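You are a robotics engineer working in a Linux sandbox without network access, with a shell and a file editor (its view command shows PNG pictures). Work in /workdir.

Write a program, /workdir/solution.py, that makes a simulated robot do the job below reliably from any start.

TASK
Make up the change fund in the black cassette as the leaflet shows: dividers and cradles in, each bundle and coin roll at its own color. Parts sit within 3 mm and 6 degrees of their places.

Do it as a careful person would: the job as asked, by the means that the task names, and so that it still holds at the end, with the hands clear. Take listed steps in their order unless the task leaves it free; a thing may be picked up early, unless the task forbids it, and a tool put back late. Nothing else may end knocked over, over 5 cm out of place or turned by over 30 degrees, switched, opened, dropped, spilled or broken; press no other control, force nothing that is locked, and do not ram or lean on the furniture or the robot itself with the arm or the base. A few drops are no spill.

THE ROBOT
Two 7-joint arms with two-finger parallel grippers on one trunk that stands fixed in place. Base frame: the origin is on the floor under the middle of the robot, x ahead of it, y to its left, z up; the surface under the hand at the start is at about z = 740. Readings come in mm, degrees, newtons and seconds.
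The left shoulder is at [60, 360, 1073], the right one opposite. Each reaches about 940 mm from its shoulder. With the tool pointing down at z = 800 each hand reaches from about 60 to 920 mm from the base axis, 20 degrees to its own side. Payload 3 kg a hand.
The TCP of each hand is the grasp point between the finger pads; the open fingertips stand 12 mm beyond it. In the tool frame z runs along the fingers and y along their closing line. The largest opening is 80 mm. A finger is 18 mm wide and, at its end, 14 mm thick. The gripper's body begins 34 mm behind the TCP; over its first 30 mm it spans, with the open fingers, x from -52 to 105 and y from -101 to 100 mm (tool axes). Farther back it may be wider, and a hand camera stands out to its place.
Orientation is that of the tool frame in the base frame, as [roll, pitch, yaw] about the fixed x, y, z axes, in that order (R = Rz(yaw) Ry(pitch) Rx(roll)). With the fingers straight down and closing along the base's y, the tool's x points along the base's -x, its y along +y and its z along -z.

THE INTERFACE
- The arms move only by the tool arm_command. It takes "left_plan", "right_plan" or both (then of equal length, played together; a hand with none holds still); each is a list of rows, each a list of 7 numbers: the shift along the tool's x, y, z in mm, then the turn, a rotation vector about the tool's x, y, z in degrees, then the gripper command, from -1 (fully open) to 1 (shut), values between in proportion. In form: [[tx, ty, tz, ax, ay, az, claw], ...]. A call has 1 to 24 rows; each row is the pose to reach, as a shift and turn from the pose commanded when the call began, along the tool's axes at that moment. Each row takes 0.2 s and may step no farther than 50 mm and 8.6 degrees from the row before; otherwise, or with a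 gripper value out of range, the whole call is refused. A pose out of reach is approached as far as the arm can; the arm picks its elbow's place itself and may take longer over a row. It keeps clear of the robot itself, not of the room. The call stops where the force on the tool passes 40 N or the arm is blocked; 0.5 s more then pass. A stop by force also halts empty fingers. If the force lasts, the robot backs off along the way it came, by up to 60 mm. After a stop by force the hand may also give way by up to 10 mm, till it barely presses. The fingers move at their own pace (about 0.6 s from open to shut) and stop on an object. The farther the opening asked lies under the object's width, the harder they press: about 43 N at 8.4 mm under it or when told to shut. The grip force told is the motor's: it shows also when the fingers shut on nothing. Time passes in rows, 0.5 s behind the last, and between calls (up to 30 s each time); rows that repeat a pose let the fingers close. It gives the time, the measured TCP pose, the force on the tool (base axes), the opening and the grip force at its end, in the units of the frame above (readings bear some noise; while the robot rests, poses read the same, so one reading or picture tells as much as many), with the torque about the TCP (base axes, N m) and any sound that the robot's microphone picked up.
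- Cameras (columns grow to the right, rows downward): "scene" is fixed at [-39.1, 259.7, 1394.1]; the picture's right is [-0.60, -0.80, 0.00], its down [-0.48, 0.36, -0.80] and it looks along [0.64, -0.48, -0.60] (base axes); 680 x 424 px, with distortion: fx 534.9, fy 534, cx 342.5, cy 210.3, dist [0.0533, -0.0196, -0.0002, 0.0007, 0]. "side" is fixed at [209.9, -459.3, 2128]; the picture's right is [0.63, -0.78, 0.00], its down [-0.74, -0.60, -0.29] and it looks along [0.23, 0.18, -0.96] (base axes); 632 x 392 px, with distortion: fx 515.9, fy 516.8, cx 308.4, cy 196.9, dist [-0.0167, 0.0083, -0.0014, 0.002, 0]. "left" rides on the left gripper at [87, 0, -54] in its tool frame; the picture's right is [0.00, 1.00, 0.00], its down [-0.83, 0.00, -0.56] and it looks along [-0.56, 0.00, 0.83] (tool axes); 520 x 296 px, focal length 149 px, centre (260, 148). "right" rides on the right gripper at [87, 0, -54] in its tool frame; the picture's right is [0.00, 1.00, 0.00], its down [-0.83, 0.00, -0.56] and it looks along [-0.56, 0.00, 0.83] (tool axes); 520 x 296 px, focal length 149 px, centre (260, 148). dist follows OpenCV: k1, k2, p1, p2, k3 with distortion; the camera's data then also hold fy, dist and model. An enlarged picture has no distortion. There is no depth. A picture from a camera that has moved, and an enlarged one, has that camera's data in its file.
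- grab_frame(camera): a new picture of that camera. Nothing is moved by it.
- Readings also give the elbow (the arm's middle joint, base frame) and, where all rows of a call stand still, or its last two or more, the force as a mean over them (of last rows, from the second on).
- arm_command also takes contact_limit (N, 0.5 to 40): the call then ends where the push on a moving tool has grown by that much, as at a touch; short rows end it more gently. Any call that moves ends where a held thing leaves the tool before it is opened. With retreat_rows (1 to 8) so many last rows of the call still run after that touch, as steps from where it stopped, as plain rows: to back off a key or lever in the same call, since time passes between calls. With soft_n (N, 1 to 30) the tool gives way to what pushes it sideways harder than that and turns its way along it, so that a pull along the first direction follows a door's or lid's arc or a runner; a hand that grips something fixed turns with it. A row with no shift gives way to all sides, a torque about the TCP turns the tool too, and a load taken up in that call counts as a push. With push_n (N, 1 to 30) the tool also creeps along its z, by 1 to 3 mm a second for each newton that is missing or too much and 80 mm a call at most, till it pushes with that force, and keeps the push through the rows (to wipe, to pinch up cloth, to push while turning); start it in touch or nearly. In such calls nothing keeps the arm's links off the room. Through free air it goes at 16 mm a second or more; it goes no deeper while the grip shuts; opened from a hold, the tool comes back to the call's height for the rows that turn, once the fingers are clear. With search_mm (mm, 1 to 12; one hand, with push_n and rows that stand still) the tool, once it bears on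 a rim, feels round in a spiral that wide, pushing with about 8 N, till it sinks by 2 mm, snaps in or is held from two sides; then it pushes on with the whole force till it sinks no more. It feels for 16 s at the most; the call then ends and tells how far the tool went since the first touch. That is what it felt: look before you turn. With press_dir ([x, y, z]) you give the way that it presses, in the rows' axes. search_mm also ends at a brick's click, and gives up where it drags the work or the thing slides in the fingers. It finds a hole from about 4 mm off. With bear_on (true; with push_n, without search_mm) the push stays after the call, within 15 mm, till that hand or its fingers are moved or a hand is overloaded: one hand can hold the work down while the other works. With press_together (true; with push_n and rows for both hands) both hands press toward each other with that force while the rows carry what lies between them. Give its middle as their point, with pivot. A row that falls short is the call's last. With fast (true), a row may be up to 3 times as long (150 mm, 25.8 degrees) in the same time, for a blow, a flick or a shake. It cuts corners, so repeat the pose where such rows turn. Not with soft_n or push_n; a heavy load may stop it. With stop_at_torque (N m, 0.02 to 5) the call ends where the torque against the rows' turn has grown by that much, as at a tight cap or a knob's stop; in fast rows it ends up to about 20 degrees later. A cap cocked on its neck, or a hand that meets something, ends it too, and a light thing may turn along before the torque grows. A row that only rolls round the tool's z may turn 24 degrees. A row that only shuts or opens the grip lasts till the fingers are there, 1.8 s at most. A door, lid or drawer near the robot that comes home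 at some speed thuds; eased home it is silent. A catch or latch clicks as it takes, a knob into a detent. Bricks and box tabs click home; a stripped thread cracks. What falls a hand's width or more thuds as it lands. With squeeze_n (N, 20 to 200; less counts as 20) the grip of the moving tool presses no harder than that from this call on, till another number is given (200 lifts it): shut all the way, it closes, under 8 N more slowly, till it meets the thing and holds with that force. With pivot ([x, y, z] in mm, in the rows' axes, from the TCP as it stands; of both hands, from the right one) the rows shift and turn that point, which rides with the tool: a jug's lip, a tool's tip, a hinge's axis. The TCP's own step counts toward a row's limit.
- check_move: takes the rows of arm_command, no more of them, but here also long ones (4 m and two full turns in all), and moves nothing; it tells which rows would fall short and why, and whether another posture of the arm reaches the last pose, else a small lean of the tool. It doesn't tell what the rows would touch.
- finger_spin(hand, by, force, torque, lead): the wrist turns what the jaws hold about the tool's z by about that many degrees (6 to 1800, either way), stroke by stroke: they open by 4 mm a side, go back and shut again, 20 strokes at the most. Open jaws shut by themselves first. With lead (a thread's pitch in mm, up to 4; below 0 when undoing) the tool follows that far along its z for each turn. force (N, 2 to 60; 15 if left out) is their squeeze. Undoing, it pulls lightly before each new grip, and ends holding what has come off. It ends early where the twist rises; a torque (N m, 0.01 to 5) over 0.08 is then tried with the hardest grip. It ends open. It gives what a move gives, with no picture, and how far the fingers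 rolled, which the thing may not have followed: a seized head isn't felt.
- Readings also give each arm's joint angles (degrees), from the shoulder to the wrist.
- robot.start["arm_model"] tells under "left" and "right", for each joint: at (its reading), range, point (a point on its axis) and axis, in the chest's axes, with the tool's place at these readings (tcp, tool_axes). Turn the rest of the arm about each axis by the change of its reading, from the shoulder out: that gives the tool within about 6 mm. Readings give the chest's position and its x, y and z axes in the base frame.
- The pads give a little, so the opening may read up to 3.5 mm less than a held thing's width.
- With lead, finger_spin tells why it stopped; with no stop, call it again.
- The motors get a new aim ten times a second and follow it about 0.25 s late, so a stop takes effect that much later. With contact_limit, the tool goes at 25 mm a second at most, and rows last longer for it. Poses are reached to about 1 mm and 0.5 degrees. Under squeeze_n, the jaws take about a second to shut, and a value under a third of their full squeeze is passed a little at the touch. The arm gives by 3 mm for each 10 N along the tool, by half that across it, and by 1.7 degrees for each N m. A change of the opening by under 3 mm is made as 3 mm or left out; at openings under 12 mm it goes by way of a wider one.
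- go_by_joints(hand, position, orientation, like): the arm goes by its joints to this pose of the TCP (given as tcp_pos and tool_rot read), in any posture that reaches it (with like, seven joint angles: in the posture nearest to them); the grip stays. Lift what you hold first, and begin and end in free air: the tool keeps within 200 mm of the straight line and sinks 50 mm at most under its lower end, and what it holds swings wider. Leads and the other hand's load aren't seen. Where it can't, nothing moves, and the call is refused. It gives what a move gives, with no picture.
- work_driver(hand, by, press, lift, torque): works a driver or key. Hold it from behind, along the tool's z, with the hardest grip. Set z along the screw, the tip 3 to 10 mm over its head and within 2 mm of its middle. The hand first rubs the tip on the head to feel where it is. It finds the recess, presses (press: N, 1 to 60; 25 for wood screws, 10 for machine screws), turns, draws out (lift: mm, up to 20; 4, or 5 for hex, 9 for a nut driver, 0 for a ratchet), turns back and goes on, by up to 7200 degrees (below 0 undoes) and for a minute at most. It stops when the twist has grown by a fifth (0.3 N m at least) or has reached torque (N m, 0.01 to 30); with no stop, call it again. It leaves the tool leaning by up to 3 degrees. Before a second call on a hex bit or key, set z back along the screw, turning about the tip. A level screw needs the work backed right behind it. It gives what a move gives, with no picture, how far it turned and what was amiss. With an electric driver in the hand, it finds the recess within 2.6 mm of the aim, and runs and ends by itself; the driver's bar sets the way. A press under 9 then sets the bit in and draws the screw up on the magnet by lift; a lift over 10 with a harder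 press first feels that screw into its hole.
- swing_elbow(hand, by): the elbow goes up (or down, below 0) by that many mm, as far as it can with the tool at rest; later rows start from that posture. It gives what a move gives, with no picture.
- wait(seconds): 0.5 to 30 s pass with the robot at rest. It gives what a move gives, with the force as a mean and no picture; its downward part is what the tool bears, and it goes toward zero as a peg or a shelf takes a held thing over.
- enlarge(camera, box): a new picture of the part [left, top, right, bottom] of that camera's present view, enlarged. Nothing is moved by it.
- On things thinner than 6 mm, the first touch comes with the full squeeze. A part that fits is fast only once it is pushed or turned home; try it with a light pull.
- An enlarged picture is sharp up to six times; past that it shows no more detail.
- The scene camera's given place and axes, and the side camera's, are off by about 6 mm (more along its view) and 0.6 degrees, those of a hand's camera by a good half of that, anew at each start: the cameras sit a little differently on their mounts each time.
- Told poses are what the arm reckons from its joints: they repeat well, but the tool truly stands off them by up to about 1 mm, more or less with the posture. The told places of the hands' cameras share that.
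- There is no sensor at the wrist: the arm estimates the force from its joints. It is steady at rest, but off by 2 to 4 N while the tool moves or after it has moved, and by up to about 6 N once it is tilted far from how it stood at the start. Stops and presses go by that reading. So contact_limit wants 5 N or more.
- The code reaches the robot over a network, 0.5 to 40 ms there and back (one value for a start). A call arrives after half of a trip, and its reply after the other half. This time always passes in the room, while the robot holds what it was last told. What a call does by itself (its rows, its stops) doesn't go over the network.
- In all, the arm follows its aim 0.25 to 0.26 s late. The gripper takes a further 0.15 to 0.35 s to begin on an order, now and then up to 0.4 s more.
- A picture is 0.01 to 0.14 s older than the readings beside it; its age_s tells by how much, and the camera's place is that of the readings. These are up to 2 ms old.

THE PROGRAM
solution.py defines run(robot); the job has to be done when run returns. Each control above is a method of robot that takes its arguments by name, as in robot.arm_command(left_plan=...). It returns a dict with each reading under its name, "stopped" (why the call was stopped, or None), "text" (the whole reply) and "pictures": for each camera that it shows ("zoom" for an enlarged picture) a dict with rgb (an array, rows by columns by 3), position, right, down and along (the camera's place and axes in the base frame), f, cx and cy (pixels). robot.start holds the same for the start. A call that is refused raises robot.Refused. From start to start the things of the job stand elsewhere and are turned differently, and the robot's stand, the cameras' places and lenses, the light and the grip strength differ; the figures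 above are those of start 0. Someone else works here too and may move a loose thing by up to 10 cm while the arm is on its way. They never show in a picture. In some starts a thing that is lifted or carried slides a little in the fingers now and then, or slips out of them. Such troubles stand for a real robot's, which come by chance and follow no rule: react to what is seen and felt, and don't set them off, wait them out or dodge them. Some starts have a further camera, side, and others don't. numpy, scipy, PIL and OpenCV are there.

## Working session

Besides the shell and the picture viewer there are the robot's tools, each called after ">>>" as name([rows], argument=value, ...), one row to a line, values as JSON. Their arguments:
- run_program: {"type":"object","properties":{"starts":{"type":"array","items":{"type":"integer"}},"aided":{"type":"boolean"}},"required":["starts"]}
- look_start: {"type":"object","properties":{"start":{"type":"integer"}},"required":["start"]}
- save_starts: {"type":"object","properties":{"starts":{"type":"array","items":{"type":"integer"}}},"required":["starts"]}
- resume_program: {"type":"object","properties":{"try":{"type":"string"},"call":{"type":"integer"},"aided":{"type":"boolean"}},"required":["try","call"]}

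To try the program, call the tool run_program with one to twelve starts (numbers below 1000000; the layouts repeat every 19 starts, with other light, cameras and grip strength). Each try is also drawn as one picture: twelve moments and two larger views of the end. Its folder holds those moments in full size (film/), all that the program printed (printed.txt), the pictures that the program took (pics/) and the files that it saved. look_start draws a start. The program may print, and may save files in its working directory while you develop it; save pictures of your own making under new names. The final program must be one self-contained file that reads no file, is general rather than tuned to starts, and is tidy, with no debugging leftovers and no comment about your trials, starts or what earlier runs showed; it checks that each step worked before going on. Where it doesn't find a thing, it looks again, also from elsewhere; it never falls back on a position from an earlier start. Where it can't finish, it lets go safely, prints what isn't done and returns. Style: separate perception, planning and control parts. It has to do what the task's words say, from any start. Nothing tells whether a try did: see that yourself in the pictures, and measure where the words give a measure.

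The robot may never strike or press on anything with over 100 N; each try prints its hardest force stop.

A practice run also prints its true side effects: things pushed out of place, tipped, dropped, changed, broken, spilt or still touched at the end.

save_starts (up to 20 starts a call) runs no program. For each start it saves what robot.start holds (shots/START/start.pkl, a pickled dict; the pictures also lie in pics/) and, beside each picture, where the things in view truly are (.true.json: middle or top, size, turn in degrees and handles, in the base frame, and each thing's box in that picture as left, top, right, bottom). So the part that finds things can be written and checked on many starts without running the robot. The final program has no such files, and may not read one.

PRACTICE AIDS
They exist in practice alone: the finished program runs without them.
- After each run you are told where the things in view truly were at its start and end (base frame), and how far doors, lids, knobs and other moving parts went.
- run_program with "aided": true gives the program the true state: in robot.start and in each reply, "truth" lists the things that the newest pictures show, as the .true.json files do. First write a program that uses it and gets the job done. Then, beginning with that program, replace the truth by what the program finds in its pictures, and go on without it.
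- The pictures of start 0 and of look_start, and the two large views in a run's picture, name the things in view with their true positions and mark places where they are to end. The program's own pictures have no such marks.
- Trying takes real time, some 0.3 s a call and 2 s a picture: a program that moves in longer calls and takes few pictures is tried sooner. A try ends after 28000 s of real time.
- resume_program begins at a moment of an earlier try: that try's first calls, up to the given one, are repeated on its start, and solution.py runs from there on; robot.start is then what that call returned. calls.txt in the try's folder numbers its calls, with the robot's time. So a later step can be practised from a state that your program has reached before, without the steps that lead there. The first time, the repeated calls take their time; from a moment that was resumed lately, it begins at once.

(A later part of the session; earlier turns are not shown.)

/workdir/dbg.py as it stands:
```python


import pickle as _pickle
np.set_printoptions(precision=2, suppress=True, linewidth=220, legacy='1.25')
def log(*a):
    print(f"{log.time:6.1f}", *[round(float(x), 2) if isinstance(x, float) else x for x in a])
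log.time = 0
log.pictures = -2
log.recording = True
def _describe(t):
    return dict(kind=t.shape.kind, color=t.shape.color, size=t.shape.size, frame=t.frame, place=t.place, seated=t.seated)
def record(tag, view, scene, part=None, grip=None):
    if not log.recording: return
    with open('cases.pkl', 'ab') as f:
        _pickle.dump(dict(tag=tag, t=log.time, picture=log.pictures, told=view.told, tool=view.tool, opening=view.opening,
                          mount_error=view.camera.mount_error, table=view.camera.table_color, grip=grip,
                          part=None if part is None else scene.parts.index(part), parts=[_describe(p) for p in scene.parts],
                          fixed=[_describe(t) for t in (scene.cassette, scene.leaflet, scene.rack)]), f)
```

```bash
cd /workdir && ls && wc -l src/*.py && cat build.sh && cat src/1_geometry.py src/2_models.py
```

```text
__pycache__
build.sh
col.py
core.py
dbg.py
dev.py
lib0.py
m_cas.py
m_cr.py
m_rack.py
m_roll.py
meas.py
mont.py
off.py
pics
runs
shots
show.py
solution.py
src
start0
t1.py
t2.py
t3.py
v
x1.py
x2.py
   14 src/0_head.py
  102 src/1_geometry.py
  285 src/2_models.py
  614 src/3_perception.py
  175 src/4_planning.py
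  134 src/5_control.py
  190 src/6_job.py
 1514 total
#!/bin/bash
# build.sh [extra dev files...] | build.sh final
cd /workdir
cat src/[0-9]_*.py dbg.py > core.py
if [ "$1" = final ]; then cat src/[0-9]_*.py | grep -v '#dbg$' > solution.py; else cat core.py "$@" > solution.py; fi
python3 -m py_compile solution.py

# ======================================================================================
# Geometry
# ======================================================================================

X, Y, Z = np.eye(3)


def pose(position=(0, 0, 0), turn=(0, 0, 0)):
    """The pose with this position and this rotation vector."""
    result = np.eye(4)
    result[:3, :3] = Rotation.from_rotvec(np.asarray(turn, float), degrees=True).as_matrix()
    result[:3, 3] = position
    return result


def pose_from_axes(position, axes):
    result = pose(position)
    result[:3, :3] = Rotation.from_matrix(axes).as_matrix()
    return result


def inverse(frame):
    result = np.eye(4)
    result[:3, :3] = frame[:3, :3].T
    result[:3, 3] = -frame[:3, :3].T @ frame[:3, 3]
    return result


def transform(frame, points):
    return np.asarray(points, float) @ frame[:3, :3].T + frame[:3, 3]


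def rotation_vector(matrix):
    return Rotation.from_matrix(matrix).as_rotvec(degrees=True)


def offset(start, end):
    """Shift and turn from start to end, along the axes of start."""
    step = inverse(start) @ end
    return np.concatenate([step[:3, 3], rotation_vector(step[:3, :3])])


def between(start, end, share):
    step = offset(start, end) * share
    return start @ pose(step[:3], step[3:])


def shifted(frame, shift):
    """The pose moved along the base axes."""
    return pose(shift) @ frame


def raised(frame, height):
    return shifted(frame, (0, 0, height))


def at_height(frame, z):
    return raised(frame, z - frame[2, 3])


def heading(direction):
    return np.degrees(np.arctan2(direction[1], direction[0]))


def wrapped(angle):
    return (angle + 180) % 360 - 180


def unit(vectors):
    return vectors / np.maximum(np.linalg.norm(vectors, axis=-1, keepdims=True), 1e-9)


def grid(*axes):
    return np.array(list(itertools.product(*axes)), float)


def box(x, y, z):
    """A box as its lowest and its highest corner, from its extent along each axis."""
    return np.array([sorted(x), sorted(y), sorted(z)], float).T


def box_corners(corners):
    return grid(*corners.T)


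def blocked(points, eye, boxes, margin):
    """Which points one of the boxes, grown by the margin, hides from the eye."""
    rays = (eye - points)[:, None]
    rays = np.where(np.abs(rays) < 1e-9, 1e-9, rays)
    low = (boxes[:, 0] - margin - points[:, None]) / rays
    high = (boxes[:, 1] + margin - points[:, None]) / rays
    enters, leaves = np.minimum(low, high).max(2), np.maximum(low, high).min(2)
    return ((enters < leaves) & (leaves > 0) & (enters < 1)).any(1)


def box_distance(points, boxes):
    """Distance of each point to the nearest box; below zero inside one."""
    excess = np.maximum(boxes[:, 0] - points[:, None], points[:, None] - boxes[:, 1])
    outside = np.linalg.norm(np.maximum(excess, 0), axis=2)
    return (outside + np.minimum(excess.max(2), 0)).min(1)


# ======================================================================================
# Models of the things and of the hand
# ======================================================================================

TABLE_Z = 740.0
HUES = {"red": 0, "orange": 22, "yellow": 49, "green": 141, "blue": 225, "purple": 261}
COLORS = tuple(HUES)

BILL_FLOOR = 8.0
POCKET_FLOOR = 12.0
CASSETTE_TRAY = 22.0
CASSETTE_WALL = 42.0
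SLOT_YS = (75.0, 104.0, 46.0)
BAY_YS = (118.5, 89.5, 60.5, 31.5)
POCKETS = ((48.5, -95.0), (48.5, -27.0), (-48.5, -95.0), (-48.5, -27.0))
CRADLE_FLOOR = 14.6
RACK_SLOTS, RACK_PITCH = 7, 38.0
LEAFLET_TILT = 33.0
HOLDER_FLOOR = 5.0  # of the rack and of the rolls' tray
ROLL_SIZES = {"red": (77.0, 19.55), "blue": (79.0, 21.7), "green": (69.0, 18.4), "orange": (71.0, 24.76)}

FINGERTIP = 12.0
FINGER_PROFILE = ((12.0, 14.4), (-5.5, 14.6), (-23.0, 25.5), (-34.0, 25.5))  # tool z, thickness
HAND_BODY = np.array([box((-24, 24), (-101, 101), (-110, -34)),
                      box((-52, -24), (-20, 20), (-80, -38)),
                      box((24, 105), (-18, 18), (-95, -44))])


@dataclass
class Edges:
    """Points along edges, each with its direction and the normals of the two faces that meet there."""
    points: np.ndarray
    directions: np.ndarray
    normals: np.ndarray
    outline_only: np.ndarray

    @classmethod
    def along(cls, lines, spacing):
        rows = []
        for start, end, first, second, outline_only in lines:
            start, end = np.array(start, float), np.array(end, float)
            count = max(1, round(np.linalg.norm(end - start) / spacing))
            for share in (np.arange(count) + 0.5) / count:
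                rows.append((start + share * (end - start), unit(end - start), (first, second), outline_only))
        return cls(*(np.array(column) for column in zip(*rows)))

    def faces_seen(self, eyes):
        depth = (self.normals * self.points[:, None]).sum(2)
        return (eyes @ self.normals[:, i].T > depth[:, i] for i in (0, 1))

    def outlining(self, eyes):
        """Which points lie on the outline as seen from each eye."""
        return np.logical_xor(*self.faces_seen(eyes))

    def facing(self, eyes):
        """Which points show as an edge from each eye, if nothing stands before them."""
        first, second = self.faces_seen(eyes)
        return np.where(self.outline_only, first ^ second, first | second)


class Shape:
    """What a thing looks like and the room it takes, in its own frame: x along it, z up."""

    def __init__(self, kind, size, boxes, bold_lines, fine_lines, spots, color=None):
        self.kind, self.color = kind, color
        self.size = np.array(size, float)
        self.boxes = np.array(boxes)
        self.bold = Edges.along(bold_lines, max(size) / 8)
        spacing = max(2.5, max(size) / 70)
        self.edges = Edges.along(bold_lines + fine_lines, spacing)
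        self.is_bold = np.arange(len(self.edges.points)) < len(Edges.along(bold_lines, spacing).points)
        self.spots, self.spot_normals = (np.array([spot[i] for spot in spots], float) for i in (0, 1))
        self.spot_labels = [spot[2] for spot in spots]

    def __str__(self):
        return f"{self.color} {self.kind}" if self.color else self.kind

    @cached_property
    def corners(self):
        return np.vstack([box_corners(corners) for corners in self.boxes])

    @cached_property
    def bounds(self):
        return np.array([[self.corners.min(0), self.corners.max(0)]])

    @cached_property
    def surface(self):
        return np.vstack([box_surface(corners, 6.0) for corners in self.boxes])


def line(start, end, first, second=None, outline_only=False):
    return start, end, first, first if second is None else second, outline_only


def rectangle_lines(x, y, z):
    corners = [(x[0], y[0], z), (x[1], y[0], z), (x[1], y[1], z), (x[0], y[1], z)]
    return [line(corners[i - 1], corners[i], Z) for i in range(4)]


def box_lines(corners):
    lines = []
    for axis in range(3):
        first, second = (axis + 1) % 3, (axis + 2) % 3
        for i, j in itertools.product((0, 1), repeat=2):
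            ends = corners.copy()
            ends[:, first], ends[:, second] = corners[i, first], corners[j, second]
            lines.append(line(*ends, np.eye(3)[first] * (2 * i - 1), np.eye(3)[second] * (2 * j - 1)))
    return lines


def box_surface(corners, spacing):
    counts = np.ceil((corners[1] - corners[0]) / spacing).astype(int) + 1
    points = grid(*(np.linspace(low, high, n) for low, high, n in zip(*corners, counts)))
    return points[(np.isclose(points, corners[0]) | np.isclose(points, corners[1])).any(1)]


def mirrored(lines, *axes):
    """The lines together with their mirror images across these axes."""
    for axis in axes:
        flip = 1 - 2 * axis
        lines = lines + [(a * flip, b * flip, m * flip, n * flip, only) for a, b, m, n, only in lines]
    return lines


def around(middle, half):
    return middle - half, middle + half


def cassette_shape():
    """The origin lies under its middle; the bill box is on the +y side, its color tabs at -x."""
    floor, tray, wall = POCKET_FLOOR, CASSETTE_TRAY, CASSETTE_WALL
    boxes = [box((-100, 100), (-135, 15), (0, floor)), box((-100, 100), (15, 135), (0, BILL_FLOOR)),
             box((-100, 100), (15, 23), (0, wall)), box((-100, 100), (127, 135), (0, wall)),
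             box((-3, 3), (-135, 15), (0, tray))]
    boxes += [box((-100, 100), y, (0, tray)) for y in ((-135, -115.5), (-74.5, -47.5), (-6.5, 15))]
    for side in (-1, 1):
        boxes += [box((94 * side, 100 * side), (-135, 15), (0, tray)),
                  box((88.5 * side, 100 * side), (15, 135), (0, wall))]
        boxes += [box((81 * side, 100 * side), around(y, 11.65), (0, wall - 1)) for y in BAY_YS]
    bold = mirrored([line((100, 15, wall), (100, 135, wall), Z, X),
                     line((100, -135, tray), (100, 15, tray), Z, X),
                     line((100, -135, 0), (100, 135, 0), -Z, X)], X)
    bold += [line((-100, 135, wall), (100, 135, wall), Z, Y), line((-100, 135, 0), (100, 135, 0), -Z, Y),
             line((-100, -135, tray), (100, -135, tray), Z, -Y), line((-100, -135, 0), (100, -135, 0), -Z, -Y)]
    fine = [line((-100, 15, wall), (100, 15, wall), Z, -Y)]
    spots = [((x, y, wall), Z, "dark") for x, y in grid((-60, 0, 60, 94), (19, 131))]
    spots += [((x, y, tray), Z, "dark") for x, y in grid((-70, 0, 70), (-126, -61, 4))]
    for x, y in POCKETS:
        bold += rectangle_lines(around(x, 35.05), around(y, 15.05), floor + 0.8)
        fine += rectangle_lines(around(x, 45.5), around(y, 20.5), tray - 1)
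        spots += [((x + dx, y, floor), Z, "vivid") for dx in (-20, 0, 20)]
    for y in BAY_YS:
        bold += rectangle_lines((-98, -85), around(y, 8.55), wall + 0.75)
        fine += mirrored([line((81, y - 8, wall - 1), (81, y + 8, wall - 1), Z)], X)
        spots += [((-91.5, y, wall), Z, "vivid")]
    return Shape("cassette", (200, 270, wall), boxes, bold, fine, spots)


def divider_shape():
    body, ridge = box((-80, 80), (-6, 6), (-22, 19)), box((-77, 77), (-3, 3), (-22, 22))
    tongues = box((-88, 88), (-2.5, 2.5), (-20, 17.6))
    bold = mirrored([line((-80, 6, 19), (80, 6, 19), unit(Y + Z), Y), line((-80, 6, -21), (80, 6, -21), -Z, Y)], Y)
    bold += mirrored([line((88, 2.5, -20), (88, 2.5, 17.6), X, Y), line((80, 6, -20), (80, 6, 19), X, Y),
                      line((80, 2.5, 17.6), (88, 2.5, 17.6), Z, Y), line((80, 0, 19), (80, 6, 19), Z, X),
                      line((88, 0, 17.6), (88, 2.5, 17.6), Z, X)], X, Y)
    fine = mirrored([line((0, 3, 22), (77, 3, 22), Z, unit(Y + Z)), line((77, 0, 22), (77, 3, 22), Z, unit(X + Z)),
                     line((77, 3, 22), (80, 6, 19), unit(X + Z), unit(Y + Z)),
                     line((88, 0, -20), (88, 2.5, -20), -Z, X), line((80, 2.5, -20), (88, 2.5, -20), -Z, Y)], X, Y)
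    spots = []
    for x, side in grid(np.linspace(-72, 72, 9), (-1, 1)):
        spots += [((x, 0, 22 * side), Z * side, "grey"), ((x, 6 * side, 8), Y * side, "grey")]
    return Shape("divider", (176, 12, 44), [body, ridge, tongues], bold, fine, spots)


def bundle_shape(color):
    body = box((-78, 78), (-5.4, 5.4), (-33, 33))
    band = mirrored([line((25, 0, 33), (25, 5.4, 33), Z), line((25, 5.4, 0), (25, 5.4, 33), Y)], X, Y, Z)
    spots = []
    for x, side in grid((-70, -50, -32, -19, -7, 7, 19, 32, 50, 70), (-1, 1)):
        label = color if abs(x) < 25 else "paper"
        spots += [((x, 0, 33 * side), Z * side, label)]
        spots += [((x, 5.4 * side, z), Y * side, label) for z in (-27, 27)]
    return Shape("bundle", (156, 10.8, 66), [body], box_lines(body) + band, [], spots, color)


def cradle_shape(color):
    length, diameter = ROLL_SIZES[color]
    end, side, floor = length / 2 + 1, diameter / 2 + 0.75, CRADLE_FLOOR - 13
    boxes = [box((-45, 45), (-20, 20), (-11, floor))]
    for i, j in grid((-1, 1), (-1, 1)):
        boxes += [box((16 * i, 45 * i), (side * j, 20 * j), (-11, 12.5)),
                  box((end * i, 45 * i), (-20, 20), (-11, 12.5))]
    bold = mirrored([line((17, 20, 13), (45, 20, 13), Z, Y), line((45, 0, 13), (45, 20, 13), Z, X),
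                     line((0, 20, -10.5), (45, 20, -10.5), -Z, Y), line((45, 0, -10.5), (45, 20, -10.5), -Z, X),
                     line((45, 20, -10.5), (45, 20, 13), X, Y), line((0, 20, floor), (16, 20, floor), Z, Y),
                     line((16, 20, floor), (16, 20, 12), -X, Y), line((16, side, 12), (16, 20, 12), Z, -X)], X, Y)
    fine = mirrored([line((16, side, 12), (end, side, 12), Z, -Y), line((end, 0, 12), (end, side, 12), Z, -X),
                     line((16, side, floor), (16, 20, floor), Z), line((16, side, floor), (16, side, 12), -X, -Y),
                     line((16, side, floor), (end, side, floor), Z), line((end, 0, floor), (end, side, floor), Z)], X, Y)
    spots = []
    for x, j in grid((-40, -22, 22, 40), (-1, 1)):
        spots += [((x, 16 * j, 13), Z, color), ((x / 2, 10 * j, floor), Z, color),
                  ((x, 20 * j, -4), Y * j, color), ((x, 20 * j, 8), Y * j, color), ((x, 14 * j, -13), -Z, color)]
    return Shape("cradle", (90, 40, 26), boxes, bold, fine, spots, color)


def roll_shape(color):
    length, diameter = ROLL_SIZES[color]
    half, radius, step = length / 2, diameter / 2, np.radians(15)

    def radial(angle):
        return np.array([0, np.cos(angle), np.sin(angle)])

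    bold, fine, spots = [], [], []
    for k, angle in enumerate(np.arange(24) * step):
        normal, before, after = radial(angle), radial(angle - step / 2), radial(angle + step / 2)

        def arc(x, r, *normals, outline_only=False):
            return mirrored([line(X * x + r * before, X * x + r * after, *normals, outline_only=outline_only)], X)

        bevel, flank = unit(normal + X), normal * radius
        bold += [line(flank - X * (half - 3), flank + X * (half - 3), before, after, True)]
        rims = arc(half - 1.2, radius, normal, bevel, outline_only=True)
        rims += arc(half, radius - 1.2, bevel, X, outline_only=True)
        rings = arc(0.777 * half, radius, normal)
        (fine if k % 2 else bold).extend(rims + rings)
        fine += arc(0.708 * half, radius, normal)
        if k % 3 == 0:
            spots += [(X * share * half + flank, normal, color) for share in (-0.88, -0.64, 0, 0.64, 0.88)]
    body = box((-half, half), around(0, radius), around(0, radius))
    return Shape("roll", (length, diameter, diameter), [body], bold, fine, spots, color)


def rack_shape(slots):
    body = box((-60, 60), around(0, slots * RACK_PITCH / 2 + 1), (0, 20))
    return Shape("rack", body[1] - body[0], [body], box_lines(body), [], [((0, 0, 20), Z, "grey")])


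def leaflet_shape():
    """The origin is the middle of its lower edge; z runs up the sheet, which faces -x and has its stand behind."""
    width, height = 450.0, 320.0
    sheet = box((0, 160), around(0, width / 2), (0, height))
    corners = [(0, -width / 2, 0), (0, width / 2, 0), (0, width / 2, height), (0, -width / 2, height)]
    lines = [line(corners[i - 1], corners[i], -X) for i in range(4)]
    spots = [((0, y, z), -X, "white") for y, z in grid((-218, 218), (6, 80, 160, 240))]
    spots += [((0, y, 6), -X, "white") for y in (-140, -70, 0, 70, 140)]
    return Shape("leaflet", (3, width, height), [sheet], lines, [], spots)


def finger_boxes(opening):
    return np.array([box((-11, 11), (side * opening / 2, side * (opening / 2 + thickness)), (front, back))
                     for side in (-1, 1)
                     for (front, _), (back, thickness) in zip(FINGER_PROFILE, FINGER_PROFILE[1:])])


def finger_points(opening):
    depths, thicknesses = np.array(FINGER_PROFILE[::-1]).T
    points = []
    for side, x, z, share in grid((-1, 1), (-9, 0, 9), np.linspace(-34, FINGERTIP, 13), (0, 0.5, 1)):
        points.append((x, side * (opening / 2 + share * np.interp(z, depths, thicknesses)), z))
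    return np.array(points)


HAND_BODY_POINTS = np.vstack([box_surface(corners, 9.0) for corners in HAND_BODY])


@dataclass(eq=False)
class Thing:
    """A thing with its pose as last seen; a part also has its place, as a pose in the cassette."""
    shape: Shape
    frame: np.ndarray = None
    place: np.ndarray = None
    seated: bool = False

    def __str__(self):
        return str(self.shape)

    @property
    def position(self):
        return self.frame[:3, 3]

    @property
    def corners(self):
        return transform(self.frame, self.shape.corners)
```

```bash
cd /workdir && cat src/3_perception.py
```

```text
# ======================================================================================
# Perception
# ======================================================================================

EDGE_BINS = 8
BLUR_GAMMA = 1.6
NARROW, WIDE = (1.8, 1.2, 0.8, 0.6), (4, 2.5, 1.5, 1.0, 0.6)  # how far a fit looks for edges, round by round
FOUND, SURE = 0.55, 0.8  # qualities of a fit


@dataclass
class Camera:
    """What has been learnt about a hand camera: how it truly sits, and how it renders the table."""
    table_color: np.ndarray = None
    mount_error: np.ndarray = field(default_factory=pose)


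class View:
    """A picture of a hand camera, with the state of that hand."""

    def __init__(self, picture, camera, tool, opening):
        self.rgb = np.asarray(picture["rgb"], np.float32)
        self.camera, self.tool, self.opening = camera, tool, opening
        self.told = pose_from_axes(picture["position"],
                                   np.column_stack([picture["right"], picture["down"], picture["along"]]))
        self.focal = picture["f"]
        self.centre = np.array([picture["cx"], picture["cy"]]) - 0.5
        self.extent = np.array(self.rgb.shape[1::-1])

    @property
    def frame(self):
        return self.told @ self.camera.mount_error

    @property
    def eye(self):
        return self.frame[:3, 3]

    def pixels(self, in_camera):
        return self.centre + self.focal * in_camera[..., :2] / np.maximum(in_camera[..., 2:], 1.0)

    def project(self, points):
        return self.pixels(transform(inverse(self.frame), points))

    def on_plane(self, pixels, z):
        rays = np.column_stack([(pixels - self.centre) / self.focal, np.ones(len(pixels))]) @ self.frame[:3, :3].T
        return self.eye + rays * ((z - self.eye[2]) / np.minimum(rays[:, 2:], -1e-3))

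    def lookup(self, pixels):
        """Row and column of each pixel, and whether it lies in the part that the hand leaves open."""
        whole = np.rint(pixels).astype(np.int32)
        columns = np.clip(whole[..., 0], 0, self.extent[0] - 1)
        rows = np.clip(whole[..., 1], 0, self.extent[1] - 1)
        return rows, columns, self.open_area[rows, columns]

    @cached_property
    def open_area(self):
        area = np.zeros(self.rgb.shape[:2], np.uint8)
        area[3:-3, 3:-3] = 1
        for corners in [*finger_boxes(self.opening), HAND_BODY[0]]:
            corners = corners + [[-1.5, -1.5, -1.5], [1.5, 1.5, 2.0]]
            outline = np.clip(self.project(transform(self.tool, box_corners(corners))), -2e4, 2e4)
            cv2.fillConvexPoly(area, cv2.convexHull(outline.astype(np.int32)), 0)
        return area.astype(bool)

    @cached_property
    def labels(self):
        """Masks of the materials, judged against the color of the table."""
        relative = (cv2.GaussianBlur(self.rgb, (0, 0), 0.8) + 1) / self.camera.table_color
        hue, saturation, value = cv2.split(cv2.cvtColor(relative.astype(np.float32), cv2.COLOR_RGB2HSV))
        smooth = np.log(cv2.GaussianBlur(relative, (0, 0), 1.0))
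        warm, cool = smooth[..., 0] - smooth[..., 1], smooth[..., 2] - smooth[..., 1]
        vivid = (saturation > 0.42) & (value > 0.25)
        nearest = np.abs(wrapped(hue[..., None] - np.array(list(HUES.values()), np.float32)))
        tinted = (saturation > 0.3) & (value > 0.2)
        labels = {color: tinted & (nearest.argmin(2) == i) & (nearest[..., i] < 22) for i, color in enumerate(COLORS)}
        labels["vivid"] = vivid
        labels["dark"] = ~vivid & (value < 0.62)
        labels["grey"] = ~vivid & (cool > 0.06) & (cool < 0.25) & (warm < 0) & (warm > -0.15) & (value > 0.42)
        labels["paper"] = ~vivid & (warm < -0.02) & (cool < 0.06) & (value > 0.4)
        labels["white"] = ~vivid & (value > 1.1)
        labels["table"] = (np.abs(warm) < 0.03) & (np.abs(cool) < 0.05) & (value > 0.6) & (value < 1.3)
        return labels

    @cached_property
    def table_area(self):
        """The part of the picture that the table top and the things on it take up."""
        bare = (self.labels["table"] & self.open_area).astype(np.uint8)
        bare = cv2.morphologyEx(bare, cv2.MORPH_OPEN, np.ones((7, 7), np.uint8))
        count, patches, stats, _ = cv2.connectedComponentsWithStats(bare)
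        area = np.zeros_like(bare)
        if count < 2:
            return area == 0
        sizes = stats[1:, cv2.CC_STAT_AREA]
        large = np.isin(patches, 1 + np.flatnonzero(sizes >= 0.2 * sizes.max())).astype(np.uint8)
        cv2.fillConvexPoly(area, cv2.convexHull(cv2.findNonZero(large)), 1)
        return cv2.erode(area, np.ones((5, 5), np.uint8)).astype(bool)

    @cached_property
    def light(self):
        """The picture on a scale of brightness on which blur does not shift an edge."""
        return (self.rgb + 1) ** BLUR_GAMMA

    @cached_property
    def edge_threshold(self):
        """The least step, in grey levels per pixel, that stands out from the grain."""
        smooth = cv2.GaussianBlur(self.rgb, (0, 0), 1.0)
        return max(0.9, 2.6 * float(np.median(np.linalg.norm(smooth[:, 2:] - smooth[:, :-2], axis=2))) / 2)

    @cached_property
    def edge_distances(self):
        """For each direction of an edge, the distance in pixels to the nearest such edge."""
        smooth = cv2.GaussianBlur(self.rgb, (0, 0), 0.9)
        dx, dy = (cv2.Sobel(smooth, cv2.CV_32F, *order) for order in ((1, 0), (0, 1)))
        strongest = (dx * dx + dy * dy).argmax(2)[..., None]
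        dx, dy = (np.take_along_axis(slope, strongest, 2)[..., 0] for slope in (dx, dy))
        level = 80 * self.edge_threshold
        edges = cv2.Canny((10 * dx).astype(np.int16), (10 * dy).astype(np.int16), level, 1.8 * level, L2gradient=True)
        angle = np.arctan2(dx, -dy) / np.pi * EDGE_BINS
        maps = []
        for k in range(EDGE_BINS):
            alike = np.abs((angle - k + EDGE_BINS / 2) % EDGE_BINS - EDGE_BINS / 2) < 1.0
            maps.append(cv2.distanceTransform((~((edges > 0) & alike)).astype(np.uint8), cv2.DIST_L2, 3))
        return np.array(maps)


def measure_table_color(view):
    """The commonest color where the picture shows the plane of the table before the robot."""
    points = grid(np.arange(380, 780, 8), np.arange(-560, 380, 8), [TABLE_Z])
    rows, columns, seen = view.lookup(view.project(points))
    colors = view.rgb[rows[seen], columns[seen]] + 1
    typical = np.median(colors, 0)
    return np.median(colors[np.abs(np.log(colors / typical)).max(1) < 0.25], 0)


def hidden_by(things, points, eye):
    hidden = np.zeros(len(points), bool)
    for thing in things:
        back = inverse(thing.frame)
        hidden |= blocked(transform(back, points), transform(back, eye), thing.shape.boxes, -0.3)
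    return hidden


# ---- Rating many poses at once -------------------------------------------------------

def in_camera_frames(view, frames, points):
    """The points of a shape in the camera's axes for each pose, the poses there, and the eye in the shape's axes."""
    local = (inverse(view.frame) @ frames).astype(np.float32)
    placed = points.astype(np.float32) @ local[:, :3, :3].transpose(0, 2, 1) + local[:, None, :3, 3]
    return placed, local, -np.einsum("kji,kj->ki", local[:, :3, :3], local[:, :3, 3])


def color_agreement(view, shape, frames, things=()):
    """For each pose, the share of the shape's surface that shows its own material."""
    placed, _, eyes = in_camera_frames(view, frames, shape.spots)
    rows, columns, seen = view.lookup(view.pixels(placed))
    facing = np.maximum((unit(eyes[:, None] - shape.spots) * shape.spot_normals).sum(2) - 0.15, 0)
    if things:
        seen &= np.array([~hidden_by(things, transform(frame, shape.spots), view.eye) for frame in frames])
    agrees = np.stack([view.labels[label][rows[:, i], columns[:, i]] for i, label in enumerate(shape.spot_labels)], 1)
    return (agrees * facing * seen).sum(1) / np.maximum((facing * seen).sum(1), 0.4 * facing.sum(1) + 1e-6)


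def edge_agreement(view, shape, frames, reach):
    """For each pose, how near the shape's bold edges come to edges of the picture; reach is in mm."""
    edges = shape.bold
    placed, local, eyes = in_camera_frames(view, frames, edges.points)
    along = edges.directions.astype(np.float32) @ local[:, :3, :3].transpose(0, 2, 1)
    slope = along[..., :2] * placed[..., 2:] - placed[..., :2] * along[..., 2:]
    bins = np.rint(np.arctan2(slope[..., 1], slope[..., 0]) / np.pi * EDGE_BINS).astype(np.int32) % EDGE_BINS
    rows, columns, seen = view.lookup(view.pixels(placed))
    facing = edges.facing(eyes)
    reach = np.maximum(reach * view.focal / np.maximum(placed[..., 2], 1.0), 2.0)
    near = np.maximum(1 - view.edge_distances[bins, rows, columns] / reach, 0)
    return (near * facing * seen).sum(1) / np.maximum((facing * seen).sum(1), 0.5 * facing.sum(1) + 1e-6)


def in_batches(rate, frames):
    return np.concatenate([rate(frames[i:i + 3000]) for i in range(0, len(frames), 3000)])


def most_promising(views, shape, frames, reach, count):
    """The poses that suit the pictures best, no two of them alike."""
    colors = np.mean([in_batches(lambda f: color_agreement(v, shape, f), frames) for v in views], 0)
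    keep = np.flatnonzero(colors >= max(0.6 * colors.max(), 0.2))
    keep = keep[np.argsort(-colors[keep], kind="stable")[:60000]]
    if not len(keep):
        return []
    frames = frames[keep]
    scores = np.mean([in_batches(lambda f: edge_agreement(v, shape, f, reach), frames) for v in views], 0)
    scores *= 0.5 + colors[keep]
    chosen = []
    while len(chosen) < count and scores.max() > 0:
        best = frames[scores.argmax()]
        chosen.append(best)
        scores[separation(shape, frames, best) < 1.2 * reach] = 0
    return chosen


def separation(shape, frames, other):
    """How far the shape's ends and sides lie apart in two poses, whichever way round it is turned."""
    frames = np.asarray(frames)
    axes = [0] if shape.kind == "roll" else [0, 1, 2]
    spans, others = (f[..., :3, axes] * shape.size[axes] / 2 for f in (frames, other))
    turned = np.minimum(np.linalg.norm(spans - others, axis=-2), np.linalg.norm(spans + others, axis=-2))
    return np.linalg.norm(frames[..., :3, 3] - other[:3, 3], axis=-1) + turned.max(-1)


# ---- Fitting one pose to the edges ---------------------------------------------------

@dataclass
class Prior:
    """How far a pose may stray from its guess: spreads in mm and degrees along the given axes."""
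    spread: tuple
    axes: np.ndarray = field(default_factory=lambda: np.eye(3))


ON_SUPPORT = Prior((15, 15, 1.5, 0.7, 0.7, 10))
IN_SLOT = Prior((1, 1, 0.5, 0.3, 0.3, 0.3))
RESTING = Prior((15, 15, 3, 2, 2, 10))
ANYHOW = Prior((15, 15, 15, 15, 15, 15))


@dataclass
class Fit:
    frame: np.ndarray
    support: float
    color: float

    @property
    def quality(self):
        return self.support * min(1.0, self.color + 0.2)


@dataclass
class Matches:
    """Edge points of a shape that the view shows, and the picture's edges that were found near some of them."""
    view: View
    visible: np.ndarray   # indices into the shape's edges
    found: np.ndarray
    points: np.ndarray
    normals: np.ndarray   # in the picture
    outward: np.ndarray   # on the outline 1 or -1, as the normal points; elsewhere 0
    targets: np.ndarray


def steps_across(view, pixels, normals, reach):
    """Which of the pixels have a step in color within reach along their normal, and how far along."""
    offsets = np.arange(-np.ceil(reach.max()) - 3, np.ceil(reach.max()) + 3.5, 0.5)
    strips = pixels[:, None, None] + offsets[:, None, None] * normals[:, None, None]
    strips = strips + np.arange(-2, 3)[:, None] * (normals[:, ::-1] * [1, -1])[:, None, None]
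    colors = cv2.remap(view.light, strips.astype(np.float32).reshape(len(pixels), -1, 2), None, cv2.INTER_CUBIC,
                       borderMode=cv2.BORDER_REPLICATE).reshape(len(pixels), len(offsets), 5, 3).mean(2)
    taps = np.arange(-4, 5, dtype=np.float32)
    taps = taps * np.exp(-taps ** 2 / 4)
    slope = np.linalg.norm(cv2.filter2D(colors, -1, 2 * taps[None] / (taps @ np.arange(-4, 5))), axis=2)
    left, middle, right, offsets = slope[:, :-2], slope[:, 1:-1], slope[:, 2:], offsets[1:-1]
    step = middle / BLUR_GAMMA / np.maximum(colors[:, 1:-1].mean(2), 1) ** (1 - 1 / BLUR_GAMMA)
    peaks = (middle >= left) & (middle > right) & (step > view.edge_threshold) & (np.abs(offsets) <= reach)
    appeal = peaks * np.sqrt(step) * np.exp(-(offsets / reach) ** 2)
    found = np.flatnonzero(appeal.max(1) > 0)
    best = appeal.argmax(1)[found]
    left, middle, right = left[found, best], middle[found, best], right[found, best]
    return found, offsets[best] + 0.25 * (left - right) / (left - 2 * middle + right)


def match_edges(view, shape, frame, reach, things):
    """Looks across each visible edge, as far as reach (mm), for the step in color that it makes."""
    edges, local = shape.edges, inverse(view.frame) @ frame
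    eye = inverse(local)[:3, 3]
    placed = transform(local, edges.points)
    pixels = view.pixels(placed)
    resolved = (placed[:, 2] > 15) & (shape.is_bold | (view.focal > 0.7 * placed[:, 2]))
    visible = np.flatnonzero(edges.facing(eye) & view.lookup(pixels)[2] & resolved)
    if shape.kind != "roll":
        visible = visible[~blocked(edges.points[visible], eye, shape.boxes, -0.6)]
    visible = visible[~hidden_by(things, transform(frame, edges.points[visible]), view.eye)]
    pixels, placed = pixels[visible], placed[visible]

    def in_picture(directions):
        return unit(view.pixels(placed + 0.1 * directions @ local[:3, :3].T) - pixels)

    normals = in_picture(edges.directions[visible])[:, ::-1] * [-1, 1]
    outward = np.sign((in_picture(edges.normals[visible].sum(1)) * normals).sum(1)) * edges.outlining(eye)[visible]
    found, across = np.zeros(0, int), np.zeros(0)
    if len(visible):
        found, across = steps_across(view, pixels, normals, np.clip(reach * view.focal / placed[:, 2:], 1.3, 20))
    return Matches(view, visible, visible[found], edges.points[visible[found]], normals[found], outward[found],
                   pixels[found] + across[:, None] * normals[found])


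def edge_residuals(matches, frame):
    """The misses in pixels, their slopes by the thing's and by the camera's pose, and the pixels to a mm."""
    view = matches.view
    arms = matches.points @ frame[:3, :3].T
    placed = transform(inverse(view.frame), arms + frame[:3, 3])
    misses = ((view.pixels(placed) - matches.targets) * matches.normals).sum(1)
    scale = view.focal / placed[:, 2]
    sideways = (matches.normals * placed[:, :2]).sum(1) / placed[:, 2]
    by_point = scale[:, None] * np.column_stack([matches.normals, -sideways])
    by_base = by_point @ view.frame[:3, :3].T
    by_thing = np.hstack([by_base, np.radians(np.cross(arms, by_base))])
    by_camera = -np.hstack([by_point, np.radians(np.cross(placed, by_point))])
    return misses, by_thing, by_camera, scale


def robust_weights(misses, scale, reach):
< truncated lines 308-339 >
...n it is the outline shows
    for reach in reaches:
        found = [match_edges(view, shape, frame, reach, things) for view in views]
        for _ in range(2):
            normal, pull = stiffness.copy(), stiffness @ np.append(departure(frame, guess), halo)
            for matches in found:
                misses, slopes, _, scale = edge_residuals(matches, frame)
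                misses, slopes = misses + halo * matches.outward, np.column_stack([slopes, matches.outward])
                weights = robust_weights(misses, scale, reach) / max(1.0, reach) ** 2
                normal += slopes.T @ (slopes * weights[:, None])
                pull += slopes.T @ (misses * weights)
            step = -np.linalg.solve(normal, pull)
            frame, halo = nudged(frame, step), np.clip(halo + step[6], -0.4, 0.4)
    color = np.mean([color_agreement(view, shape, frame[None], things)[0] for view in views])
    return Fit(frame, edge_support(shape, found, frame, halo), color)


def better(*fits):
    return max((fit for fit in fits if fit), key=lambda fit: fit.quality, default=None)


def refit(views, shape, guess, prior, things=()):
    """The best fit near the guess; a long part also gets tries farther along itself."""
    fit = better(*(fit_pose(views, shape, guess, prior, things, reaches) for reaches in (NARROW, WIDE)))
    if fit.quality < 0.92:
        along = (fit_pose(views, shape, fit.frame @ pose(X * x), prior, things, NARROW) for x in (-9, -6, -3, 3, 6, 9))
        rival = better(*along)
        fit = rival if rival.quality > fit.quality + 0.03 else fit
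    return fit


def best_fit(views, shape, frames, prior, things=(), reach=5.0, count=4):
    """The best of the fits that begin at the most promising of these poses, or None."""
    guesses = most_promising(views, shape, frames, reach, count) if len(frames) else []
    fit = better(*(fit_pose(views, shape, guess, prior, things, reaches) for guess in guesses for reaches in (NARROW, WIDE)))
    return fit and better(fit, refit(views, shape, fit.frame, prior, things))


def level(frame):
    """The pose set flat on the table."""
    return at_height(pose(frame[:3, 3], Z * heading(frame[:3, 0])), TABLE_Z)


def calibrate(views, shape, seen_at):
    """Finds how the camera sits on its hand from where each view shows one thing; gives the thing's pose."""
    camera, frame = views[0].camera, level(seen_at[0])
    guess, found = frame, [match_edges(view, shape, own, 1.0, ()) for view, own in zip(views, seen_at)]
    spread = np.concatenate([(30, 30, 1, 0.2, 0.2, 10), (5, 5, 6, 0.45, 0.45, 0.45), np.full(3 * len(views), 0.2)])
    slips = np.zeros((len(views), 3))  # where the arm stands off its readings, view by view
    for reach in (20, 4, 1.5, 1.0, 0.7, 0.5):
        if reach < 2:
            found = [match_edges(view, shape, shifted(frame, slip), reach, ()) for view, slip in zip(views, slips)]
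        for _ in range(3):
            state = np.concatenate([departure(frame, guess), offset(np.eye(4), camera.mount_error), slips.ravel()])
            normal, pull = np.diag(1 / spread ** 2), state / spread ** 2
            for i, matches in enumerate(found):
                misses, by_thing, by_camera, scale = edge_residuals(matches, shifted(frame, slips[i]))
                slopes = np.hstack([by_thing, by_camera, np.kron(np.eye(len(views))[i], by_thing[:, :3])])
                weights = 3 * robust_weights(misses, scale, reach)
                normal += slopes.T @ (slopes * weights[:, None])
                pull += slopes.T @ (misses * weights)
            step = -np.linalg.solve(normal, pull)
            frame = nudged(frame, step[:6])
            camera.mount_error = camera.mount_error @ pose(step[6:9], step[9:12])
            slips += step[12:].reshape(-1, 3)
    return frame


# ---- Finding things ------------------------------------------------------------------

def spread_over(view, label, z, spacing, inside):
    """Places on a grid in the plane at z where the picture shows this material."""
    mask = view.labels[label] & view.open_area
    rows, columns = np.nonzero(mask & view.table_area if label == "grey" else mask)
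    points = view.on_plane(np.column_stack([columns, rows]), z)[:, :2]
    return np.unique(np.rint(points[inside(points)] / spacing), axis=0) * spacing


def on_table(points):
    return (points[:, 0] > 230) & (points[:, 0] < 1050) & (np.abs(points[:, 1]) < 950)


def within(middle, radius):
    return lambda points: np.linalg.norm(points - middle[:2], axis=1) < radius


def laid_out(places, z, headings, rest=np.eye(4)):
    """Every pose with its origin at one of the places, turned to one of the headings."""
    turns = np.array([pose(turn=Z * angle) @ rest for angle in headings])
    frames = np.repeat(turns[None], len(places), 0)
    frames[:, :, :2, 3] = np.asarray(places).reshape(-1, 1, 2)
    frames[:, :, 2, 3] = z
    return frames.reshape(-1, 4, 4)


def read_colors(views, frame, places):
    """The color that the pictures show at each of these places of the cassette, or None."""
    colors = []
    for place in places:
        points = transform(frame, place + grid((-4, 0, 4), (-5, 0, 5), (0,)))
        votes = np.zeros(len(COLORS))
        for view in views:
            rows, columns, seen = view.lookup(view.project(points))
            votes += [(view.labels[color][rows, columns] & seen).sum() for color in COLORS]
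        colors.append(COLORS[votes.argmax()] if votes.max() >= len(points) / 2 else None)
    return colors


def squared(grip):
    """The hand's pose in a part as shut fingers make it: the pads flat on two faces, the part midway between them."""
    axis = np.abs(grip[:3, 1]).argmax()
    normal = np.eye(3)[axis] * np.sign(grip[axis, 1])
    result = pose(turn=Rotation.align_vectors(normal, grip[:3, 1])[0].as_rotvec(degrees=True)) @ grip
    result[:3, 3] = grip[:3, 3] * (1 - np.abs(normal))
    return result


def is_found(fit):
    return fit is not None and fit.quality >= FOUND


class Scene:
    """What is known of the things on the table, kept up to date from the pictures."""

    def __init__(self):
        self.cassette, self.leaflet = Thing(cassette_shape()), Thing(leaflet_shape())
        self.rack = Thing(rack_shape(RACK_SLOTS))
        self.parts = []

    def things(self, without=None):
        everything = (self.cassette, self.leaflet, self.rack, *self.parts)
        return [thing for thing in everything if thing.frame is not None and thing is not without]

    def place_of(self, part, turn=0):
        return self.cassette.frame @ part.place @ pose(turn=Z * turn)

    def misplacement(self, part):
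        """How far the part lies from its place, in mm and in degrees."""
        if part.frame is None:
            return np.inf, np.inf
        place = self.place_of(part)
        axes = [0] if part.shape.kind == "roll" else [0, 1, 2]
        cosines = (part.frame[:3, axes] * place[:3, axes]).sum(0)
        cosines[:2] = np.abs(cosines[:2])
        return np.linalg.norm(part.position - place[:3, 3]), np.degrees(np.arccos(np.clip(cosines.min(), -1, 1)))

    def is_in_place(self, part):
        distance, angle = self.misplacement(part)
        return distance < 2.6 and angle < 4.5

    def loose_parts(self):
        return [part for part in self.parts if part.frame is not None and not part.seated]

    # ---- The fixed things ----

    def locate_cassette(self, view, inside):
        """The cassette's pose as this view shows it, or None."""
        places = spread_over(view, "dark", TABLE_Z + CASSETTE_TRAY, 8, inside)
        frames = laid_out(places, TABLE_Z, np.arange(0, 360, 5))
        things = self.things(without=self.cassette)
        fit = best_fit([view], self.cassette.shape, frames, Prior((15, 15, 6, 0.7, 0.7, 10)), things, reach=10)
        log("  locate cassette", fit and (round(fit.support, 2), round(fit.color, 2), departure(fit.frame, np.eye(4))))  #dbg
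        return fit.frame if is_found(fit) else None

    def refit_cassette(self, view, things):
        record("cassette", view, self)  #dbg
        fit = better(*(fit_pose([view], self.cassette.shape, level(self.cassette.frame), Prior((10, 10, 1.5, 0.2, 0.2, 5)),
                                things, reaches) for reaches in (NARROW, WIDE)))
        log("  cassette", fit.support, fit.color, departure(fit.frame, self.cassette.frame))  #dbg
        if fit.support >= FOUND:
            self.move_cassette(fit.frame)
        return fit.support >= FOUND

    def move_cassette(self, frame):
        for part in self.parts:
            if part.seated:
                part.frame = frame @ inverse(self.cassette.frame) @ part.frame
        self.cassette.frame = frame

    def find_leaflet(self, views):
        places = self.cassette.position[:2] + grid(np.arange(120, 340, 8), np.arange(-300, 300, 10))
        frames = laid_out(places, TABLE_Z, np.arange(-30, 31, 3), pose(turn=Y * LEAFLET_TILT))
        fit = best_fit(views, self.leaflet.shape, frames, Prior((20, 20, 2, 1, 2, 10)), reach=12)
        log("leaflet", fit and (fit.support, fit.color, departure(fit.frame, np.eye(4))))  #dbg
        if is_found(fit):
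            self.leaflet.frame = fit.frame

    def read_plan(self, views):
        """Lists the parts in the leaflet's order, each with the place that the cassette's colors give it."""
        frame = self.cassette.frame
        pockets = read_colors(views, frame, [np.array([x, y, POCKET_FLOOR]) for x, y in POCKETS])
        bays = read_colors(views, frame, [np.array([-91.5, y, CASSETTE_WALL]) for y in BAY_YS])
        if set(pockets) != set(ROLL_SIZES) or None in bays or len(set(bays)) < len(bays):
            return False
        seats = [(divider_shape(), (0, y), BILL_FLOOR) for y in SLOT_YS]
        seats += [(cradle_shape(color), xy, POCKET_FLOOR) for color, xy in zip(pockets, POCKETS)]
        seats += [(roll_shape(color), xy, POCKET_FLOOR + CRADLE_FLOOR) for color, xy in zip(pockets, POCKETS)]
        seats += [(bundle_shape(color), (0, y), BILL_FLOOR) for color, y in zip(bays, BAY_YS)]
        self.parts = [Thing(shape, place=pose((*xy, floor + shape.size[2] / 2))) for shape, xy, floor in seats]
        return True

    def infer_rack(self):
        """Puts the rack under the row of dividers and bundles, as long as the parts not yet seen may make it."""
        row = [part for part in self.loose_parts() if part.shape.kind in ("divider", "bundle")]
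        if row:
            yaw = np.median([wrapped(2 * heading(part.frame[:3, 0])) / 2 for part in row])
            frame = at_height(pose(np.median([part.position for part in row], 0), Z * yaw), TABLE_Z)
            across = transform(inverse(frame), [part.position for part in row])[:, 1]
            spanned = min(round(np.ptp(across) / RACK_PITCH) + 1, RACK_SLOTS)
            self.rack = Thing(rack_shape(2 * RACK_SLOTS - spanned), frame @ pose(Y * (across.min() + across.max()) / 2))

    def free_slots(self, part):
        """The poses that a divider or a bundle would have in the rack's slots that no other part fills."""
        if self.rack.frame is None or part.shape.kind not in ("divider", "bundle"):
            return []
        last = (self.rack.shape.size[1] - RACK_PITCH) / 2 - 1
        slots = [self.rack.frame @ pose((0, y, HOLDER_FLOOR + part.shape.size[2] / 2))
                 for y in np.arange(-last, last + 1, RACK_PITCH)]
        others = [other for other in self.loose_parts() if other is not part]
        return [slot for slot in slots if all(np.linalg.norm(other.position - slot[:3, 3]) > 25 for other in others)]

    # ---- The parts ----

    def search(self, part, views, inside):
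        """The best fit of a part that stands the right way up where no other thing is."""
        shape, others = part.shape, self.things(without=part)
        floor = TABLE_Z + (0 if shape.kind == "cradle" else HOLDER_FLOOR)
        top = floor + shape.size[2]
        places = spread_over(views[0], shape.color or "grey", top - (8 if shape.kind == "cradle" else 1), 3, inside)
        middles = np.column_stack([places, np.full(len(places), top - 4)])
        free = ~hidden_by(others, middles, views[0].eye)
        for other in others:
            free &= box_distance(transform(inverse(other.frame), middles), other.shape.bounds) > 4 \
                if other is not self.rack else True
        frames = laid_out(places[free], top - shape.size[2] / 2, np.arange(-90, 90, 400 / shape.size[0]))
        slots = [slot for slot in self.free_slots(part) if inside(slot[None, :2, 3])[0]]
        return better(best_fit(views, shape, frames, ON_SUPPORT, others, count=6),
                      *(fit_pose(views, shape, slot, IN_SLOT, others, NARROW) for slot in slots))

    def find(self, part, view):
        """Searches the whole table for the part; tells whether it was found."""
        record("find", view, self, part)  #dbg
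        fit = self.search(part, [view], on_table)
        log("survey", part, fit and (round(fit.support, 2), round(fit.color, 2), departure(fit.frame, np.eye(4))))  #dbg
        if is_found(fit):
            part.frame = fit.frame
        return is_found(fit)

    def track(self, part, view):
        """Finds the part anew at or near its last pose; tells whether it was found."""
        record("track", view, self, part)  #dbg
        others = self.things(without=part)
        fit = refit([view], part.shape, part.frame, RESTING, others)
        log("  track", round(fit.support, 2), round(fit.color, 2), departure(fit.frame, part.frame))  #dbg
        if fit.quality < SURE:
            fit = better(fit, self.search(part, [view], within(part.position, 150)))
            log("  searched", round(fit.support, 2), round(fit.color, 2), departure(fit.frame, part.frame))  #dbg
        if is_found(fit):
            part.frame = fit.frame
        return is_found(fit)

    def track_in_hand(self, part, view, grip):
        """The hand's pose in the held part, which may have slid between the pads since it was grip; or None."""
        record("hand", view, self, part, grip)  #dbg
        prior, guess = Prior((6, 0.7, 4, 0.2, 6, 0.4), view.tool[:3, :3]), view.tool @ inverse(squared(grip))
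        fit = refit([view], part.shape, guess, prior)
        log("  in hand", round(fit.support, 2), round(fit.color, 2), offset(np.eye(4), inverse(view.tool) @ fit.frame @ squared(grip)))  #dbg
        if fit.quality < SURE:
            slides = grid(np.arange(-24, 25, 3), np.arange(-6, 19, 2), np.arange(-30, 31, 2.5))
            frames = np.array([view.tool @ pose((x, 0, z), Y * pitch) @ inverse(squared(grip)) for x, z, pitch in slides])
            fit = better(fit, best_fit([view], part.shape, frames, prior, reach=3, count=6))
            log("  slid", round(fit.support, 2), round(fit.color, 2), offset(np.eye(4), inverse(view.tool) @ fit.frame @ squared(grip)))  #dbg
        if not is_found(fit):
            return None
        part.frame = fit.frame
        return inverse(fit.frame) @ view.tool
```

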